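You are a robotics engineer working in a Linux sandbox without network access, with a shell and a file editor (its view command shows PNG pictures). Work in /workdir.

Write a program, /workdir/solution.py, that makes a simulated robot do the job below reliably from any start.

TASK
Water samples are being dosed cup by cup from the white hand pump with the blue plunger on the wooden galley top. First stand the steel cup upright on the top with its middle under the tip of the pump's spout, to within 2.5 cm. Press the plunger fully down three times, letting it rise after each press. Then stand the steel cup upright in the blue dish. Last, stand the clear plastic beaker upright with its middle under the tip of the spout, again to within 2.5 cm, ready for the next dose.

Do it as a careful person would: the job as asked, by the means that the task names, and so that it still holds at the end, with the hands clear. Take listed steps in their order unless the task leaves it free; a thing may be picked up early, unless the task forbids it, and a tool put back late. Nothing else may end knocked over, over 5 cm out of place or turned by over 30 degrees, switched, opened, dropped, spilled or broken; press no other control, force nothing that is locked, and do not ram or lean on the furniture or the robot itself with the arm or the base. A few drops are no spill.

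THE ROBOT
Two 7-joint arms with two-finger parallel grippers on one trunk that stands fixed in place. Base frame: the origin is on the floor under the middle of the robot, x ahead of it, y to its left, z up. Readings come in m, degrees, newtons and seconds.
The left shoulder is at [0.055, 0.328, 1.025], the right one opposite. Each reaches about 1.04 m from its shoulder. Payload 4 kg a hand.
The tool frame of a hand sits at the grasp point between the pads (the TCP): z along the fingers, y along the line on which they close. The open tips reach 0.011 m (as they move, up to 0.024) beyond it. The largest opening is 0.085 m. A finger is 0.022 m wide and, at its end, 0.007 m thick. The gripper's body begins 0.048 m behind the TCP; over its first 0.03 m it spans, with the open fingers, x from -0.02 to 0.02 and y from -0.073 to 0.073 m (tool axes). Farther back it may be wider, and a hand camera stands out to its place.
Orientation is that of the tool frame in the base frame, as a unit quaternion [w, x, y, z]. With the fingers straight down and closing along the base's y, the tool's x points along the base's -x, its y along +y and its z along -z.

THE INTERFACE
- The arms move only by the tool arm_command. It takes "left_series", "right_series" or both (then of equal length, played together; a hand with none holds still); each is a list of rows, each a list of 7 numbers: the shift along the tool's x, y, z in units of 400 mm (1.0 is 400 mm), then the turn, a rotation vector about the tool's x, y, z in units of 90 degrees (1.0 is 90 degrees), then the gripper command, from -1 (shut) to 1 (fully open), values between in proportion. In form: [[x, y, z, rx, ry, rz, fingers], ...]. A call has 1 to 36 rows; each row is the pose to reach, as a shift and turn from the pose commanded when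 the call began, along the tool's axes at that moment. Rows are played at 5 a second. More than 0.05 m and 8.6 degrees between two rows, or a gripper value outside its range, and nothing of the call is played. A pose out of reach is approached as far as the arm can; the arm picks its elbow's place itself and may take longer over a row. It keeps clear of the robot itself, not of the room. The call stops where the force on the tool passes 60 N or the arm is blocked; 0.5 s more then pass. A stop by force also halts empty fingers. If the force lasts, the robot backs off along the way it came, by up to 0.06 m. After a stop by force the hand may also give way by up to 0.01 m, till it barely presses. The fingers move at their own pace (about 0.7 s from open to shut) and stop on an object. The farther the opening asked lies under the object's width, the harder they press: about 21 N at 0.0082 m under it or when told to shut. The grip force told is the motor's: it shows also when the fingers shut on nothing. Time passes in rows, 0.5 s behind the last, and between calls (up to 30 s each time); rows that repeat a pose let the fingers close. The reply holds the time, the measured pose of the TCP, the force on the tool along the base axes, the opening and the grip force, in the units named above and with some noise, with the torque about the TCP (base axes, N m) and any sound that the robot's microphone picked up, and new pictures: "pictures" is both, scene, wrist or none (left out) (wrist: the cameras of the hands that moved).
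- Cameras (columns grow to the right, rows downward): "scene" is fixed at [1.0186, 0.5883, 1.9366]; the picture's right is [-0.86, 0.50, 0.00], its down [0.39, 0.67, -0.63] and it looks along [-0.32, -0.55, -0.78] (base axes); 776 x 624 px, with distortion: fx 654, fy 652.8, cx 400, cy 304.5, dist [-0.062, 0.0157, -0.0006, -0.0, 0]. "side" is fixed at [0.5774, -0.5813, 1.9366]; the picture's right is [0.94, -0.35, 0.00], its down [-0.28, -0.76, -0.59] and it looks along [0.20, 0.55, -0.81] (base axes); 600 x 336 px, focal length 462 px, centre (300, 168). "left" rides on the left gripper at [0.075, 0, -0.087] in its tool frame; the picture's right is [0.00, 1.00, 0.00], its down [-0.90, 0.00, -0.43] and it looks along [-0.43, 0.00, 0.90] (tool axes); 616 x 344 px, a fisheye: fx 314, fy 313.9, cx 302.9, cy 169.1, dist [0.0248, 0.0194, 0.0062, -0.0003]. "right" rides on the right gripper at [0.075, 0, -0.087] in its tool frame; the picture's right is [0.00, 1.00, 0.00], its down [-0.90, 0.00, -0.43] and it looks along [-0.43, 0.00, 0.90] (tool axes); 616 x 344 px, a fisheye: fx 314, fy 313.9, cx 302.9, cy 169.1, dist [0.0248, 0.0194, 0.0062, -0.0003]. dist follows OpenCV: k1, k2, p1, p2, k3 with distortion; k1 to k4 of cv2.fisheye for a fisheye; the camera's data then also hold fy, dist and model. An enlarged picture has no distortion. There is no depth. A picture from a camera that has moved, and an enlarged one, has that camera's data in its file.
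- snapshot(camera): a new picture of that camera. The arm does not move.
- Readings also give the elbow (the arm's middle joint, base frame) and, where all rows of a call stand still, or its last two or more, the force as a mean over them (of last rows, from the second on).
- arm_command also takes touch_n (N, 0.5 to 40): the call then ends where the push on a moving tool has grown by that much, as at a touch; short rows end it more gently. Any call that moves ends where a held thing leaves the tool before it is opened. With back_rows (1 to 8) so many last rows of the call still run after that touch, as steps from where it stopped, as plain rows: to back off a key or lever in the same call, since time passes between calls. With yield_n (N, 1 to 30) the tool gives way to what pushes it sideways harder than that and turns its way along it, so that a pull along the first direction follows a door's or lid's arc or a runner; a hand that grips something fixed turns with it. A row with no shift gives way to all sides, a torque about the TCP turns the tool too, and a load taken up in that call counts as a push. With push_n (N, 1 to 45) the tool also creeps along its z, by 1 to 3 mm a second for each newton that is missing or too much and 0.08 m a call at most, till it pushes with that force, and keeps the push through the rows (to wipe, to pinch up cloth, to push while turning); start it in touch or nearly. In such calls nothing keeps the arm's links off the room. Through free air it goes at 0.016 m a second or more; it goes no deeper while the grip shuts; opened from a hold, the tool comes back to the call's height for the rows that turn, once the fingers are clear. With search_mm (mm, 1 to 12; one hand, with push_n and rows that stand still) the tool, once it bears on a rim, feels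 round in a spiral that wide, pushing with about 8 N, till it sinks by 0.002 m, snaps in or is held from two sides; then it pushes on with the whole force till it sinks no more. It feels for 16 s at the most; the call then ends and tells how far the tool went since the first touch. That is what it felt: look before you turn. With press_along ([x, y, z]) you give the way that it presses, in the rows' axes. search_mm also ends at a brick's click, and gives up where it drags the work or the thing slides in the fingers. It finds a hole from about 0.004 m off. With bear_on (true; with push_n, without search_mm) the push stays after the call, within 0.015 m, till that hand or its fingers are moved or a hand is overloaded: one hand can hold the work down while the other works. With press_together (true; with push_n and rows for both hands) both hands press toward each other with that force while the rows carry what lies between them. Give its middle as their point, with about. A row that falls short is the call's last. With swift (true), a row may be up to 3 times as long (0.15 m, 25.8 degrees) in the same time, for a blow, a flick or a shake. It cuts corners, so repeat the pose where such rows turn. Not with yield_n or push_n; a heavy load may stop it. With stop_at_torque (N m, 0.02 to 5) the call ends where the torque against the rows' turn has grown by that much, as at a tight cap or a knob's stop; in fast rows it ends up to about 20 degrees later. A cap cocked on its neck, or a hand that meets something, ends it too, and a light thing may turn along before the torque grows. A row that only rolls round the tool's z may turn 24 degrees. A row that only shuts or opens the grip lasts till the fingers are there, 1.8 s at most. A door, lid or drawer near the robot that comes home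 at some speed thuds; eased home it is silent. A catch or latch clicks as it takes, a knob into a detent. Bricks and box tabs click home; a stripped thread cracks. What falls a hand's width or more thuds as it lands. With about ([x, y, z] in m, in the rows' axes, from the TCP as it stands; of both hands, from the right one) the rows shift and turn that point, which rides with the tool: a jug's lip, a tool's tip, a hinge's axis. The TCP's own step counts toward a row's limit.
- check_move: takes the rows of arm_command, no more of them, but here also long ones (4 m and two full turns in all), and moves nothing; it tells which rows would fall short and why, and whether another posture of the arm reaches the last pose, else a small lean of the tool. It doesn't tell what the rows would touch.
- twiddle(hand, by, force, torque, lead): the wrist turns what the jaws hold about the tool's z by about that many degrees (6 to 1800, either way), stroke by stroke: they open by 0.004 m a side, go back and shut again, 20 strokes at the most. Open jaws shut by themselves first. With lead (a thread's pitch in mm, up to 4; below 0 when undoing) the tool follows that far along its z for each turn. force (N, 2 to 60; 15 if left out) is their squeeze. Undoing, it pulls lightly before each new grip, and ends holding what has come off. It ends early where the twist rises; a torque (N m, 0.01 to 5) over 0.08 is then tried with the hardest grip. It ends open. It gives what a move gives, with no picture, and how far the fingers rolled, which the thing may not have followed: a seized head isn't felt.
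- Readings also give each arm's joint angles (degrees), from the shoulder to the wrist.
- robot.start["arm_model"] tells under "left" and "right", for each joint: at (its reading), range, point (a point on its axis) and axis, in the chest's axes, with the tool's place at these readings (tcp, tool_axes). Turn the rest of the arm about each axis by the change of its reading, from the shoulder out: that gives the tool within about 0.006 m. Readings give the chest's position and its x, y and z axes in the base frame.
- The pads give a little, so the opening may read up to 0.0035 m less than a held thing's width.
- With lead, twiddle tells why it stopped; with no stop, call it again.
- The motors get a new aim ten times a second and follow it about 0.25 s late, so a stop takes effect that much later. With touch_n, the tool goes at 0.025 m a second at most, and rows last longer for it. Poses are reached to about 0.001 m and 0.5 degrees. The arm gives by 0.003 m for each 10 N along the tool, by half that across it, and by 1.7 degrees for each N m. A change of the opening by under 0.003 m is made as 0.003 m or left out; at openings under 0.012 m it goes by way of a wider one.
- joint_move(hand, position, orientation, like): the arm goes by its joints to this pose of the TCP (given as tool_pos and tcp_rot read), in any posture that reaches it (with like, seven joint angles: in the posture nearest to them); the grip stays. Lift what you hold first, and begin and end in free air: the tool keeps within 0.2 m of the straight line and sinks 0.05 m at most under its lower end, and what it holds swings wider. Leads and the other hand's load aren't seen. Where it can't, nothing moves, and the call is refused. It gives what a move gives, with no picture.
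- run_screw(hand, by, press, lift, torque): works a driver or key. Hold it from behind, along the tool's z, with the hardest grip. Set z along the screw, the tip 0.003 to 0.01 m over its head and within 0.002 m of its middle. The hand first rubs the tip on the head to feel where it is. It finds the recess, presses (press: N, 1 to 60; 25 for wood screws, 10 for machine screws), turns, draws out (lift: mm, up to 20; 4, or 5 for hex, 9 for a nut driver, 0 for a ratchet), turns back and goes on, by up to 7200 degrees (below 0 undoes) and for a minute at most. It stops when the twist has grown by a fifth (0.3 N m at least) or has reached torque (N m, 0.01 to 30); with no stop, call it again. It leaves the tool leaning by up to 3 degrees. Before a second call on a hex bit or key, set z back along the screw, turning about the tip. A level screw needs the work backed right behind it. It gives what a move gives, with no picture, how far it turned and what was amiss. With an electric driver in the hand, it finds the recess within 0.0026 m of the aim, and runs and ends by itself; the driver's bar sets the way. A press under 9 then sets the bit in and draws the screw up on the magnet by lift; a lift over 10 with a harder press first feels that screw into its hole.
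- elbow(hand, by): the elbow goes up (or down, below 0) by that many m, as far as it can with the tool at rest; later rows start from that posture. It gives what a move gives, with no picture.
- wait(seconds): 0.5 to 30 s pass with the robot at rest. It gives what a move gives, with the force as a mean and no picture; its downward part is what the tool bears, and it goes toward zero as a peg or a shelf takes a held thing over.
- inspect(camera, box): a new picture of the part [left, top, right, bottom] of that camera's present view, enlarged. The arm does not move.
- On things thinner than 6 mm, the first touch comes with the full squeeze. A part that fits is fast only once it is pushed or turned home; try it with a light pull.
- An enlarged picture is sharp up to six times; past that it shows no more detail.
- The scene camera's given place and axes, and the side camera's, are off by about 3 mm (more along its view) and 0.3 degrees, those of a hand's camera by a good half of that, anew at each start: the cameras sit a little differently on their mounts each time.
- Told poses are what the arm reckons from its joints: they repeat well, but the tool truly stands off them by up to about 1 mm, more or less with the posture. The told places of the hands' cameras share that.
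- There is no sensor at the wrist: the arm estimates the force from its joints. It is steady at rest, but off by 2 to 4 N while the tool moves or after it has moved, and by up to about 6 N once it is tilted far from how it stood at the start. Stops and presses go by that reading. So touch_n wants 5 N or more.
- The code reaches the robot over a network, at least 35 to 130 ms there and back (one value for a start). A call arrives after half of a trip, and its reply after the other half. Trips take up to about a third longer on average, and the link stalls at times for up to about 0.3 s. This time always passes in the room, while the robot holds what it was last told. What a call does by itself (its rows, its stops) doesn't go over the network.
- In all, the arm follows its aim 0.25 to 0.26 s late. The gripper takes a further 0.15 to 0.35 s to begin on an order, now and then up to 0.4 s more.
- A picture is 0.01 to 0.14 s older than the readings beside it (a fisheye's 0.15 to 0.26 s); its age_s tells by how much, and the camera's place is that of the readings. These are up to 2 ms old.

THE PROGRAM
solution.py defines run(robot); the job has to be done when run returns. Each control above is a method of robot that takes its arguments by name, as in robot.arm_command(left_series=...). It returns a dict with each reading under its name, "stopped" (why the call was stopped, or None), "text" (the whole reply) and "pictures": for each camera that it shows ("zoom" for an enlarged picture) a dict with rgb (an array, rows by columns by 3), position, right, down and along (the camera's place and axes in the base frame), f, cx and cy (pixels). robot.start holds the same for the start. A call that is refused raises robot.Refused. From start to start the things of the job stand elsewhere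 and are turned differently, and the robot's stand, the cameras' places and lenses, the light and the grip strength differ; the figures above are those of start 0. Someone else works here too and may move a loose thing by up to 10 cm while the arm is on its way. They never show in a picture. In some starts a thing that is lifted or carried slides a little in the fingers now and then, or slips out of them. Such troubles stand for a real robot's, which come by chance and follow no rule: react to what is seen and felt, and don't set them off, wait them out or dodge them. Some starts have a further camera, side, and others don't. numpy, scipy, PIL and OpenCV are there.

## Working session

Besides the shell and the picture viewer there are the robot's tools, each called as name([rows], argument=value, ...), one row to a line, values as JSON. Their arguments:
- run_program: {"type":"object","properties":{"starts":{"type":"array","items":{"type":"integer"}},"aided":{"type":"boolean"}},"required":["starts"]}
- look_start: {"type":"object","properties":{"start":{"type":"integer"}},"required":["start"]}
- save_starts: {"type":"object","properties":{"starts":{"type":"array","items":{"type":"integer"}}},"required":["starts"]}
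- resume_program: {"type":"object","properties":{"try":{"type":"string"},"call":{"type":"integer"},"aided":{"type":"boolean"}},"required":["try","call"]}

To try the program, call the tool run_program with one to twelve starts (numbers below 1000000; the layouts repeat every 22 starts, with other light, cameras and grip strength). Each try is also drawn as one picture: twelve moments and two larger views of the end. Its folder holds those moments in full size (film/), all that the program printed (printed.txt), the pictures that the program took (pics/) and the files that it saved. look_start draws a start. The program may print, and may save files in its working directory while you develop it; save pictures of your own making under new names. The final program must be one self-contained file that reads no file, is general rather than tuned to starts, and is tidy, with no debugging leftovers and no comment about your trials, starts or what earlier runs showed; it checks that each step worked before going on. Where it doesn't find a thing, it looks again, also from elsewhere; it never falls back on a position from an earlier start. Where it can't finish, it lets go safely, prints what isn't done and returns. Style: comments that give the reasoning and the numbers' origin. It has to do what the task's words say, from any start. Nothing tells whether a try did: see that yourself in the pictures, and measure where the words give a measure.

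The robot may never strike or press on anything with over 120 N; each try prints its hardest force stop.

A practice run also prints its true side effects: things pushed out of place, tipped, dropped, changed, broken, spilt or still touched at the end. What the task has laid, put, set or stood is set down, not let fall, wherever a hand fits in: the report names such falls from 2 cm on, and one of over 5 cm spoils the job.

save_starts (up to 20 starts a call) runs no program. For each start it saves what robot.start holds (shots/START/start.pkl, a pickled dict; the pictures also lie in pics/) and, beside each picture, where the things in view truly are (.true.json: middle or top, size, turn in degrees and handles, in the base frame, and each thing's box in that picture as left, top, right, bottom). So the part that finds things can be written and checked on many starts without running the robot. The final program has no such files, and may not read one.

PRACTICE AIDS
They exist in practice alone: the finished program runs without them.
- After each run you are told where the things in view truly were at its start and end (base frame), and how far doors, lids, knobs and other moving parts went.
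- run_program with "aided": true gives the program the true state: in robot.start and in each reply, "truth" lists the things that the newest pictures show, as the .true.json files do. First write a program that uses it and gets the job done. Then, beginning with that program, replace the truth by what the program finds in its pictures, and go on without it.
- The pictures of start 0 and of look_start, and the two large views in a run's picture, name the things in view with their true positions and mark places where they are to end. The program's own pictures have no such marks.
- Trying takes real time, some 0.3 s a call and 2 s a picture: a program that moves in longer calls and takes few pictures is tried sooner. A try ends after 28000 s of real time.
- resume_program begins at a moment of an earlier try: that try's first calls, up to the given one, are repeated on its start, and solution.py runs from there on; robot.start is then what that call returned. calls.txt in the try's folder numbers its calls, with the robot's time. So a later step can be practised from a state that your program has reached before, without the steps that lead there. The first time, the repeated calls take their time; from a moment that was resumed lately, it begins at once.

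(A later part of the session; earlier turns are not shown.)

View /workdir/v/presses.png

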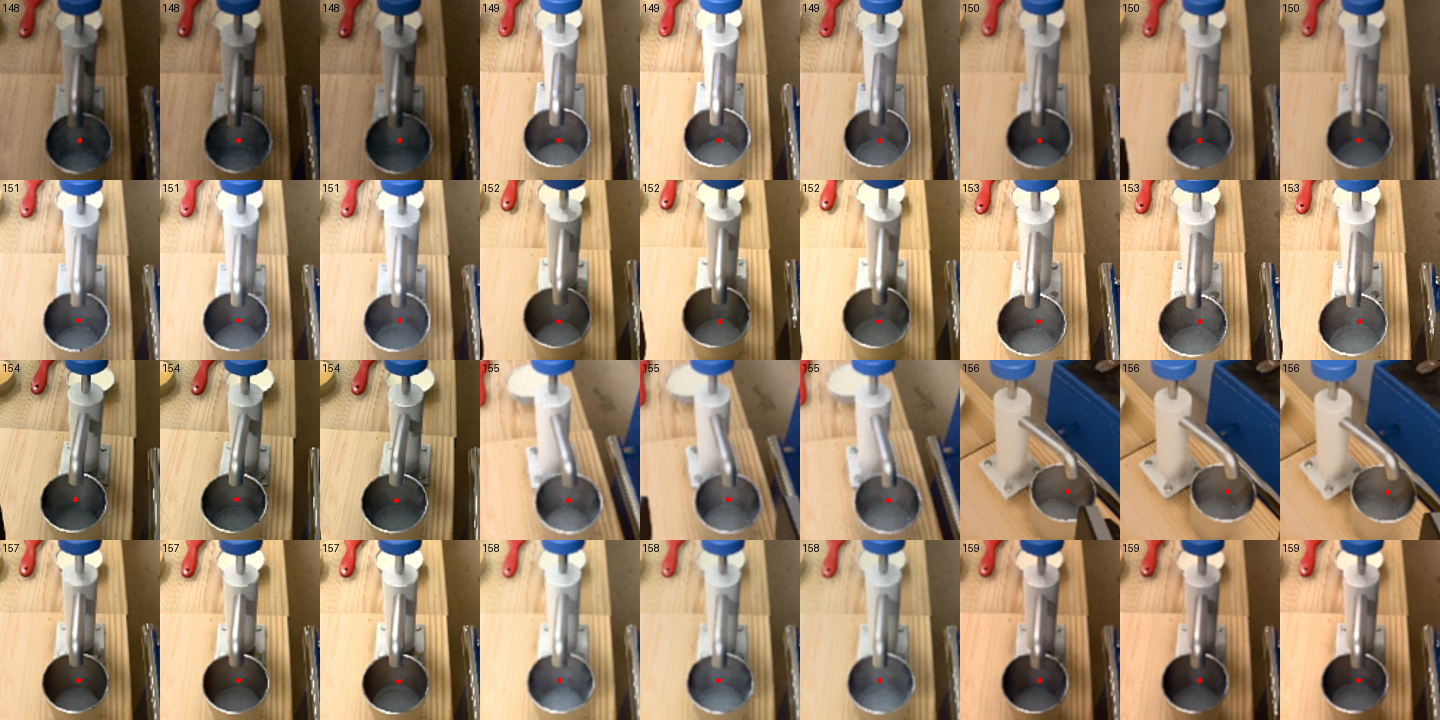

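run_program(starts=[160,161,162,163,164,165,166,167,168,169,170,171])

```text
start 160: the program ran to its end; ended at 257 s after 228 calls; force stops 0; side effects: none; picture: runs/030_start160/film.png
truly, at the start (base frame, m): steel cup middle [0.675, -0.092, 0.94], turned 121.0 degrees; galley top top [0.78, 0.02, 0.9], turned -90.0 degrees; galley pump plunger middle [0.96, -0.3, 1.084], slid to -0.0 (shut 0.0, open 0.03); weighing dish middle [0.943, 0.074, 0.917], turned 30.0 degrees; mixing beaker middle [0.749, -0.314, 0.938], turned 81.0 degrees; filter cleaning crank middle [0.443, -0.568, 1.125], turned to 0.0 degrees (shut 0.0, open 360.0); dust extractor start button middle [-0.02, -0.494, 1.11], slid to -0.0 (shut 0.0, open 0.005)
truly, at the end (base frame, m): steel cup middle [0.944, 0.073, 0.944], turned 125.0 degrees; galley top top [0.78, 0.02, 0.9], turned -90.0 degrees; galley pump plunger middle [0.96, -0.3, 1.084], slid to -0.0 (shut 0.0, open 0.03); weighing dish middle [0.943, 0.074, 0.917], turned 30.0 degrees; mixing beaker middle [0.86, -0.299, 0.938], turned 72.0 degrees; cross screwdriver middle [0.776, -0.514, 0.955], turned -176.0 degrees; filter cleaning crank middle [0.443, -0.568, 1.125], turned to 0.0 degrees (shut 0.0, open 360.0); spanner middle [0.807, -0.61, 0.944], turned 175.0 degrees
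truly, parts that move: galley pump plunger slides from 0 (shut) to 30 (open) mm: -0 at the start, -0 to 30 on the way, -0 at the end; filter cleaning crank turns from 0 (shut) to 360 (open) degrees: 0 at the start, 0 to 0 on the way, 0 at the end; dust extractor start button slides from 0 (shut) to 5 (open) mm: -0 at the start, -0 to -0 on the way, -0 at the end; cutlery drawer slides from 0 (shut) to 320 (open) mm: 0 at the start, 0 to 0 on the way, 0 at the end
Done: the dosed cup stands in the dish and the beaker under the spout.

start 161: the program ran to its end; ended at 251 s after 209 calls; force stops 0; side effects: none; picture: runs/030_start161/film.png
truly, at the start (base frame, m): steel cup middle [0.768, -0.011, 0.94], turned 99.0 degrees; galley top top [0.78, 0.02, 0.9], turned -90.0 degrees; galley pump plunger middle [0.96, -0.3, 1.084], slid to -0.0 (shut 0.0, open 0.03); weighing dish middle [0.696, 0.242, 0.917], turned -22.0 degrees; mixing beaker middle [0.897, -0.025, 0.938], turned 76.0 degrees; filter cleaning crank middle [0.443, -0.568, 1.125], turned to 0.0 degrees (shut 0.0, open 360.0); dust extractor start button middle [-0.02, -0.494, 1.11], slid to -0.0 (shut 0.0, open 0.005)
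truly, at the end (base frame, m): steel cup middle [0.7, 0.241, 0.944], turned 96.0 degrees; galley top top [0.78, 0.02, 0.9], turned -90.0 degrees; galley pump plunger middle [0.96, -0.3, 1.084], slid to -0.0 (shut 0.0, open 0.03); weighing dish middle [0.696, 0.242, 0.917], turned -22.0 degrees; mixing beaker middle [0.86, -0.301, 0.938], turned 48.0 degrees; cross screwdriver middle [0.776, -0.514, 0.955], turned -176.0 degrees; filter cleaning crank middle [0.443, -0.568, 1.125], turned to 0.0 degrees (shut 0.0, open 360.0); spanner middle [0.807, -0.61, 0.944], turned 175.0 degrees; tape measure middle [0.696, -0.692, 0.973], turned 175.0 degrees
truly, parts that move: galley pump plunger slides from 0 (shut) to 30 (open) mm: -0 at the start, -0 to 30 on the way, -0 at the end; filter cleaning crank turns from 0 (shut) to 360 (open) degrees: 0 at the start, 0 to 0 on the way, 0 at the end; dust extractor start button slides from 0 (shut) to 5 (open) mm: -0 at the start, -0 to -0 on the way, -0 at the end; cutlery drawer slides from 0 (shut) to 320 (open) mm: 0 at the start, 0 to 0 on the way, 0 at the end; galley side flap turns from 0 (shut) to 90 (open) degrees: -0 at the start, -0 to -0 on the way, -0 at the end
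Planning anew: the steel cup has slid in the fingers.
Done: the dosed cup stands in the dish and the beaker under the spout.

start 162: the program ran to its end; ended at 232 s after 205 calls; force stops 0; side effects: none; picture: runs/030_start162/film.png
truly, at the start (base frame, m): steel cup middle [0.592, -0.01, 0.94], turned -36.0 degrees; galley top top [0.78, 0.02, 0.9], turned -90.0 degrees; galley pump plunger middle [0.96, -0.3, 1.084], slid to -0.0 (shut 0.0, open 0.03); weighing dish middle [0.732, 0.185, 0.917], turned -127.0 degrees; mixing beaker middle [0.789, -0.139, 0.938], turned 56.0 degrees; filter cleaning crank middle [0.443, -0.568, 1.125], turned to 0.0 degrees (shut 0.0, open 360.0); dust extractor start button middle [-0.02, -0.494, 1.11], slid to -0.0 (shut 0.0, open 0.005)
truly, at the end (base frame, m): steel cup middle [0.734, 0.186, 0.944], turned -19.0 degrees; galley top top [0.78, 0.02, 0.9], turned -90.0 degrees; galley pump plunger middle [0.96, -0.3, 1.084], slid to -0.0 (shut 0.0, open 0.03); weighing dish middle [0.732, 0.185, 0.917], turned -127.0 degrees; mixing beaker middle [0.86, -0.298, 0.938], turned 44.0 degrees; cross screwdriver middle [0.776, -0.514, 0.955], turned -176.0 degrees; filter cleaning crank middle [0.443, -0.568, 1.125], turned to 0.0 degrees (shut 0.0, open 360.0); spanner middle [0.807, -0.61, 0.944], turned 175.0 degrees
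truly, parts that move: galley pump plunger slides from 0 (shut) to 30 (open) mm: -0 at the start, -0 to 30 on the way, -0 at the end; filter cleaning crank turns from 0 (shut) to 360 (open) degrees: 0 at the start, 0 to 0 on the way, 0 at the end; dust extractor start button slides from 0 (shut) to 5 (open) mm: -0 at the start, -0 to -0 on the way, -0 at the end; cutlery drawer slides from 0 (shut) to 320 (open) mm: 0 at the start, 0 to 0 on the way, 0 at the end; galley side flap turns from 0 (shut) to 90 (open) degrees: -0 at the start, -0 to -0 on the way, -0 at the end
Done: the dosed cup stands in the dish and the beaker under the spout.

start 163: the program ran to its end; ended at 307 s after 264 calls; force stops 0; side effects: none; picture: runs/030_start163/film.png
truly, at the start (base frame, m): steel cup middle [0.498, 0.423, 0.94], turned 129.0 degrees; galley top top [0.537, 0.566, 0.9], turned -45.0 degrees; galley pump plunger middle [0.891, 0.467, 1.084], slid to -0.0 (shut 0.0, open 0.03); weighing dish middle [0.428, 0.838, 0.917], turned 93.0 degrees; mixing beaker middle [0.672, 0.327, 0.938], turned -65.0 degrees; filter cleaning crank middle [0.715, -0.088, 1.125], turned to 0.0 degrees (shut 0.0, open 360.0)
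truly, at the end (base frame, m): steel cup middle [0.429, 0.839, 0.944], turned 171.0 degrees; galley top top [0.537, 0.566, 0.9], turned -45.0 degrees; galley pump plunger middle [0.891, 0.467, 1.084], slid to -0.0 (shut 0.0, open 0.03); weighing dish middle [0.428, 0.838, 0.917], turned 93.0 degrees; mixing beaker middle [0.818, 0.399, 0.938], turned -62.0 degrees; cross screwdriver middle [0.913, 0.185, 0.955], turned -131.0 degrees; filter cleaning crank middle [0.715, -0.088, 1.125], turned to 0.0 degrees (shut 0.0, open 360.0)
truly, parts that move: galley pump plunger slides from 0 (shut) to 30 (open) mm: -0 at the start, -0 to 30 on the way, -0 at the end; filter cleaning crank turns from 0 (shut) to 360 (open) degrees: 0 at the start, 0 to 0 on the way, 0 at the end; cutlery drawer slides from 0 (shut) to 320 (open) mm: 0 at the start, 0 to 0 on the way, 0 at the end; dust extractor start button slides from 0 (shut) to 5 (open) mm: -0 at the start, -0 to -0 on the way, -0 at the end; galley side flap turns from 0 (shut) to 90 (open) degrees: -0 at the start, -0 to -0 on the way, -0 at the end
Planning anew: the steel cup has slid in the fingers.
Planning anew: the steel cup has slid in the fingers.
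Done: the dosed cup stands in the dish and the beaker under the spout.

start 164: the program ran to its end; ended at 253 s after 200 calls; force stops 0; side effects: none; picture: runs/030_start164/film.png
truly, at the start (base frame, m): steel cup middle [0.52, 0.573, 0.94], turned 55.0 degrees; galley top top [0.537, 0.566, 0.9], turned -45.0 degrees; galley pump plunger middle [0.891, 0.467, 1.084], slid to -0.0 (shut 0.0, open 0.03); weighing dish middle [0.533, 0.772, 0.917], turned -118.0 degrees; mixing beaker middle [0.597, 0.286, 0.938], turned 143.0 degrees; dust extractor start button middle [0.335, -0.363, 1.11], slid to -0.0 (shut 0.0, open 0.005); filter cleaning crank middle [0.715, -0.088, 1.125], turned to 0.0 degrees (shut 0.0, open 360.0)
truly, at the end (base frame, m): steel cup middle [0.534, 0.774, 0.944], turned 90.0 degrees; galley top top [0.537, 0.566, 0.9], turned -45.0 degrees; galley pump plunger middle [0.891, 0.467, 1.084], slid to -0.0 (shut 0.0, open 0.03); weighing dish middle [0.533, 0.772, 0.917], turned -118.0 degrees; mixing beaker middle [0.823, 0.396, 0.938], turned 143.0 degrees; dust extractor start button middle [0.335, -0.363, 1.11], slid to -0.0 (shut 0.0, open 0.005); cross screwdriver middle [0.913, 0.185, 0.955], turned -131.0 degrees; filter cleaning crank middle [0.715, -0.088, 1.125], turned to 0.0 degrees (shut 0.0, open 360.0)
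truly, parts that move: galley pump plunger slides from 0 (shut) to 30 (open) mm: -0 at the start, -0 to 30 on the way, -0 at the end; dust extractor start button slides from 0 (shut) to 5 (open) mm: -0 at the start, -0 to -0 on the way, -0 at the end; filter cleaning crank turns from 0 (shut) to 360 (open) degrees: 0 at the start, 0 to 0 on the way, 0 at the end; cutlery drawer slides from 0 (shut) to 320 (open) mm: 0 at the start, 0 to 0 on the way, 0 at the end; galley side flap turns from 0 (shut) to 90 (open) degrees: -0 at the start, -0 to -0 on the way, -0 at the end
Done: the dosed cup stands in the dish and the beaker under the spout.

start 165: the program ran to its end; ended at 248 s after 205 calls; force stops 0; side effects: none; picture: runs/030_start165/film.png
truly, at the start (base frame, m): steel cup middle [0.612, 0.011, 0.94], turned 24.0 degrees; galley top top [0.78, 0.02, 0.9], turned -90.0 degrees; galley pump plunger middle [0.96, -0.3, 1.084], slid to -0.0 (shut 0.0, open 0.03); weighing dish middle [0.779, 0.012, 0.917], turned -21.0 degrees; mixing beaker middle [0.587, -0.12, 0.938], turned 76.0 degrees; filter cleaning crank middle [0.443, -0.568, 1.125], turned to 0.0 degrees (shut 0.0, open 360.0); dust extractor start button middle [-0.02, -0.494, 1.11], slid to -0.0 (shut 0.0, open 0.005)
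truly, at the end (base frame, m): steel cup middle [0.776, 0.014, 0.944], turned 22.0 degrees; galley top top [0.78, 0.02, 0.9], turned -90.0 degrees; galley pump plunger middle [0.96, -0.3, 1.084], slid to -0.0 (shut 0.0, open 0.03); weighing dish middle [0.779, 0.012, 0.917], turned -21.0 degrees; mixing beaker middle [0.862, -0.298, 0.938], turned 66.0 degrees; cross screwdriver middle [0.776, -0.514, 0.955], turned -176.0 degrees; filter cleaning crank middle [0.443, -0.568, 1.125], turned to 0.0 degrees (shut 0.0, open 360.0); spanner middle [0.807, -0.61, 0.944], turned 175.0 degrees
truly, parts that move: galley pump plunger slides from 0 (shut) to 30 (open) mm: -0 at the start, -0 to 30 on the way, -0 at the end; filter cleaning crank turns from 0 (shut) to 360 (open) degrees: 0 at the start, 0 to 0 on the way, 0 at the end; dust extractor start button slides from 0 (shut) to 5 (open) mm: -0 at the start, -0 to -0 on the way, -0 at the end; cutlery drawer slides from 0 (shut) to 320 (open) mm: 0 at the start, 0 to 0 on the way, 0 at the end
Done: the dosed cup stands in the dish and the beaker under the spout.

start 166: the program ran to its end; ended at 284 s after 242 calls; force stops 0; side effects: none; picture: runs/030_start166/film.png
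truly, at the start (base frame, m): steel cup middle [0.482, -0.378, 0.94], turned -29.0 degrees; galley top top [0.636, -0.467, 0.9], turned -135.0 degrees; galley pump plunger middle [0.537, -0.82, 1.084], slid to -0.0 (shut 0.0, open 0.03); weighing dish middle [0.752, -0.18, 0.917], turned 83.0 degrees; mixing beaker middle [0.709, -0.487, 0.938], turned 6.0 degrees
truly, at the end (base frame, m): steel cup middle [0.752, -0.183, 0.944], turned 7.0 degrees; galley top top [0.636, -0.467, 0.9], turned -135.0 degrees; galley pump plunger middle [0.537, -0.82, 1.084], slid to -0.0 (shut 0.0, open 0.03); weighing dish middle [0.752, -0.18, 0.917], turned 83.0 degrees; mixing beaker middle [0.464, -0.746, 0.938], turned -38.0 degrees; cross screwdriver middle [0.256, -0.842, 0.955], turned 139.0 degrees; filter cleaning crank middle [-0.017, -0.644, 1.125], turned to 0.0 degrees (shut 0.0, open 360.0); spanner middle [0.21, -0.931, 0.944], turned 130.0 degrees
truly, parts that move: galley pump plunger slides from 0 (shut) to 30 (open) mm: -0 at the start, -0 to 30 on the way, -0 at the end; filter cleaning crank turns from 0 (shut) to 360 (open) degrees: 0 at the start, 0 to 0 on the way, 0 at the end; cutlery drawer slides from 0 (shut) to 320 (open) mm: 0 at the start, 0 to 0 on the way, 0 at the end; galley side flap turns from 0 (shut) to 90 (open) degrees: -0 at the start, -0 to -0 on the way, -0 at the end
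Planning anew: the steel cup has slid in the fingers.
Done: the dosed cup stands in the dish and the beaker under the spout.

start 167: the program ran to its end; ended at 233 s after 216 calls; force stops 0; side effects: none; picture: runs/030_start167/film.png
truly, at the start (base frame, m): steel cup middle [0.779, 0.064, 0.94], turned 89.0 degrees; galley top top [0.78, 0.02, 0.9], turned -90.0 degrees; galley pump plunger middle [0.96, -0.3, 1.084], slid to -0.0 (shut 0.0, open 0.03); weighing dish middle [0.719, 0.23, 0.917], turned 87.0 degrees; mixing beaker middle [0.697, -0.122, 0.938], turned -24.0 degrees; filter cleaning crank middle [0.443, -0.568, 1.125], turned to 0.0 degrees (shut 0.0, open 360.0)
truly, at the end (base frame, m): steel cup middle [0.721, 0.23, 0.944], turned 91.0 degrees; galley top top [0.78, 0.02, 0.9], turned -90.0 degrees; galley pump plunger middle [0.96, -0.3, 1.084], slid to -0.0 (shut 0.0, open 0.03); weighing dish middle [0.719, 0.23, 0.917], turned 87.0 degrees; mixing beaker middle [0.859, -0.301, 0.938], turned -49.0 degrees; cross screwdriver middle [0.776, -0.514, 0.955], turned -176.0 degrees; filter cleaning crank middle [0.443, -0.568, 1.125], turned to 0.0 degrees (shut 0.0, open 360.0); spanner middle [0.807, -0.61, 0.944], turned 175.0 degrees
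truly, parts that move: galley pump plunger slides from 0 (shut) to 30 (open) mm: -0 at the start, -0 to 30 on the way, -0 at the end; filter cleaning crank turns from 0 (shut) to 360 (open) degrees: 0 at the start, 0 to 0 on the way, 0 at the end; cutlery drawer slides from 0 (shut) to 320 (open) mm: 0 at the start, 0 to 0 on the way, 0 at the end; galley side flap turns from 0 (shut) to 90 (open) degrees: -0 at the start, -0 to -0 on the way, -0 at the end
Done: the dosed cup stands in the dish and the beaker under the spout.

start 168: the program ran to its end; ended at 308 s after 244 calls; force stops 0; side effects: none; picture: runs/030_start168/film.png
truly, at the start (base frame, m): steel cup middle [0.638, -0.146, 0.94], turned 84.0 degrees; galley top top [0.78, 0.02, 0.9], turned -90.0 degrees; galley pump plunger middle [0.96, -0.3, 1.084], slid to -0.0 (shut 0.0, open 0.03); weighing dish middle [0.822, 0.23, 0.917], turned 119.0 degrees; mixing beaker middle [0.732, -0.287, 0.938], turned 159.0 degrees; filter cleaning crank middle [0.443, -0.568, 1.125], turned to 0.0 degrees (shut 0.0, open 360.0); dust extractor start button middle [-0.02, -0.494, 1.11], slid to -0.0 (shut 0.0, open 0.005)
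truly, at the end (base frame, m): steel cup middle [0.822, 0.231, 0.944], turned 80.0 degrees; galley top top [0.78, 0.02, 0.9], turned -90.0 degrees; galley pump plunger middle [0.96, -0.3, 1.084], slid to -0.0 (shut 0.0, open 0.03); weighing dish middle [0.822, 0.23, 0.917], turned 119.0 degrees; mixing beaker middle [0.861, -0.299, 0.938], turned 155.0 degrees; cross screwdriver middle [0.776, -0.514, 0.955], turned -176.0 degrees; filter cleaning crank middle [0.443, -0.568, 1.125], turned to 0.0 degrees (shut 0.0, open 360.0); spanner middle [0.807, -0.61, 0.944], turned 175.0 degrees
truly, parts that move: galley pump plunger slides from 0 (shut) to 30 (open) mm: -0 at the start, -0 to 30 on the way, -0 at the end; filter cleaning crank turns from 0 (shut) to 360 (open) degrees: 0 at the start, 0 to 0 on the way, 0 at the end; dust extractor start button slides from 0 (shut) to 5 (open) mm: -0 at the start, -0 to -0 on the way, -0 at the end; cutlery drawer slides from 0 (shut) to 320 (open) mm: 0 at the start, 0 to 0 on the way, 0 at the end; galley side flap turns from 0 (shut) to 90 (open) degrees: -0 at the start, -0 to -0 on the way, -0 at the end
Planning anew: the steel cup has slid in the fingers.
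Planning anew: the clear beaker has slid in the fingers.
Done: the dosed cup stands in the dish and the beaker under the spout.

start 169: the program ran to its end; ended at 214 s after 192 calls; force stops 0; side effects: none; picture: runs/030_start169/film.png
truly, at the start (base frame, m): steel cup middle [0.683, -0.179, 0.94], turned 175.0 degrees; galley top top [0.78, 0.02, 0.9], turned -90.0 degrees; galley pump plunger middle [0.96, -0.3, 1.084], slid to -0.0 (shut 0.0, open 0.03); weighing dish middle [0.827, 0.151, 0.917], turned -157.0 degrees; mixing beaker middle [0.587, -0.29, 0.938], turned -161.0 degrees; filter cleaning crank middle [0.443, -0.568, 1.125], turned to 0.0 degrees (shut 0.0, open 360.0)
truly, at the end (base frame, m): steel cup middle [0.829, 0.151, 0.944], turned -173.0 degrees; galley top top [0.78, 0.02, 0.9], turned -90.0 degrees; galley pump plunger middle [0.96, -0.3, 1.084], slid to -0.0 (shut 0.0, open 0.03); weighing dish middle [0.827, 0.151, 0.917], turned -157.0 degrees; mixing beaker middle [0.857, -0.298, 0.938], turned -149.0 degrees; cross screwdriver middle [0.776, -0.514, 0.955], turned -176.0 degrees; filter cleaning crank middle [0.443, -0.568, 1.125], turned to 0.0 degrees (shut 0.0, open 360.0); spanner middle [0.807, -0.61, 0.944], turned 175.0 degrees
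truly, parts that move: galley pump plunger slides from 0 (shut) to 30 (open) mm: -0 at the start, -0 to 30 on the way, -0 at the end; filter cleaning crank turns from 0 (shut) to 360 (open) degrees: 0 at the start, 0 to 0 on the way, 0 at the end; cutlery drawer slides from 0 (shut) to 320 (open) mm: 0 at the start, 0 to 0 on the way, 0 at the end; galley side flap turns from 0 (shut) to 90 (open) degrees: -0 at the start, -0 to -0 on the way, -0 at the end
Done: the dosed cup stands in the dish and the beaker under the spout.

start 170: the program ran to its end; ended at 248 s after 207 calls; force stops 0; side effects: none; picture: runs/030_start170/film.png
truly, at the start (base frame, m): steel cup middle [0.883, 0.192, 0.94], turned 2.0 degrees; galley top top [0.78, 0.02, 0.9], turned -90.0 degrees; galley pump plunger middle [0.96, -0.3, 1.084], slid to -0.0 (shut 0.0, open 0.03); weighing dish middle [0.719, 0.245, 0.917], turned -104.0 degrees; mixing beaker middle [0.866, -0.151, 0.938], turned -118.0 degrees; filter cleaning crank middle [0.443, -0.568, 1.125], turned to 0.0 degrees (shut 0.0, open 360.0)
truly, at the end (base frame, m): steel cup middle [0.721, 0.243, 0.944], turned 21.0 degrees; galley top top [0.78, 0.02, 0.9], turned -90.0 degrees; galley pump plunger middle [0.96, -0.3, 1.084], slid to -0.0 (shut 0.0, open 0.03); weighing dish middle [0.719, 0.245, 0.917], turned -104.0 degrees; mixing beaker middle [0.863, -0.302, 0.938], turned -118.0 degrees; cross screwdriver middle [0.776, -0.514, 0.955], turned -176.0 degrees; filter cleaning crank middle [0.443, -0.568, 1.125], turned to 0.0 degrees (shut 0.0, open 360.0); spanner middle [0.807, -0.61, 0.944], turned 175.0 degrees; tape measure middle [0.696, -0.692, 0.973], turned 175.0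 degrees
truly, parts that move: galley pump plunger slides from 0 (shut) to 30 (open) mm: -0 at the start, -0 to 30 on the way, -0 at the end; filter cleaning crank turns from 0 (shut) to 360 (open) degrees: 0 at the start, 0 to 0 on the way, 0 at the end; cutlery drawer slides from 0 (shut) to 320 (open) mm: 0 at the start, 0 to 0 on the way, 0 at the end; galley side flap turns from 0 (shut) to 90 (open) degrees: -0 at the start, -0 to -0 on the way, -0 at the end
Done: the dosed cup stands in the dish and the beaker under the spout.

start 171: the program ran to its end; ended at 213 s after 173 calls; force stops 0; side effects: none; picture: runs/030_start171/film.png
truly, at the start (base frame, m): steel cup middle [0.663, -0.052, 0.94], turned -157.0 degrees; galley top top [0.78, 0.02, 0.9], turned -90.0 degrees; galley pump plunger middle [0.96, -0.3, 1.084], slid to -0.0 (shut 0.0, open 0.03); weighing dish middle [0.788, 0.123, 0.917], turned -4.0 degrees; mixing beaker middle [0.711, -0.231, 0.938], turned 106.0 degrees; filter cleaning crank middle [0.443, -0.568, 1.125], turned to 0.0 degrees (shut 0.0, open 360.0); dust extractor start button middle [-0.02, -0.494, 1.11], slid to -0.0 (shut 0.0, open 0.005)
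truly, at the end (base frame, m): steel cup middle [0.789, 0.123, 0.944], turned -161.0 degrees; galley top top [0.78, 0.02, 0.9], turned -90.0 degrees; galley pump plunger middle [0.96, -0.3, 1.084], slid to -0.0 (shut 0.0, open 0.03); weighing dish middle [0.788, 0.123, 0.917], turned -4.0 degrees; mixing beaker middle [0.859, -0.303, 0.938], turned 89.0 degrees; cross screwdriver middle [0.776, -0.514, 0.955], turned -176.0 degrees; filter cleaning crank middle [0.443, -0.568, 1.125], turned to 0.0 degrees (shut 0.0, open 360.0); spanner middle [0.807, -0.61, 0.944], turned 175.0 degrees
truly, parts that move: galley pump plunger slides from 0 (shut) to 30 (open) mm: -0 at the start, -0 to 30 on the way, -0 at the end; filter cleaning crank turns from 0 (shut) to 360 (open) degrees: 0 at the start, 0 to 0 on the way, 0 at the end; dust extractor start button slides from 0 (shut) to 5 (open) mm: -0 at the start, -0 to -0 on the way, -0 at the end; cutlery drawer slides from 0 (shut) to 320 (open) mm: 0 at the start, 0 to 0 on the way, 0 at the end; galley side flap turns from 0 (shut) to 90 (open) degrees: -0 at the start, -0 to -0 on the way, -0 at the end
Done: the dosed cup stands in the dish and the beaker under the spout.
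```

```bash
cd /workdir && cp solution.py old/solution_030.py && python presses.py 'runs/030_*'
```

```text
160 visits over the plunger 3 cup off the tip (mm, evidence) [(5, 0.82), (6, 0.81), (6, 0.84)]
161 visits over the plunger 3 cup off the tip (mm, evidence) [(2, 0.84), (1, 0.86), (1, 0.85)]
162 visits over the plunger 3 cup off the tip (mm, evidence) [(5, 0.85), (6, 0.88), (5, 0.87)]
163 visits over the plunger 3 cup off the tip (mm, evidence) [(6, 0.8), (5, 0.76), (5, 0.72)]
164 visits over the plunger 3 cup off the tip (mm, evidence) [(2, 0.82), (1, 0.82), (0, 0.85)]
165 visits over the plunger 3 cup off the tip (mm, evidence) [(12, 0.83), (12, 0.86), (12, 0.87)]
166 visits over the plunger 3 cup off the tip (mm, evidence) [(11, 0.82), (11, 0.83), (11, 0.84)]
167 visits over the plunger 3 cup off the tip (mm, evidence) [(7, 0.89), (7, 0.89), (6, 0.89)]
168 visits over the plunger 3 cup off the tip (mm, evidence) [(2, 0.86), (2, 0.88), (2, 0.87)]
169 visits over the plunger 3 cup off the tip (mm, evidence) [(2, 0.79), (2, 0.79), (2, 0.8)]
170 visits over the plunger 3 cup off the tip (mm, evidence) [(7, 0.92), (7, 0.91), (7, 0.9)]
171 visits over the plunger 3 cup off the tip (mm, evidence) [(3, 0.84), (2, 0.84), (2, 0.83)]
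```

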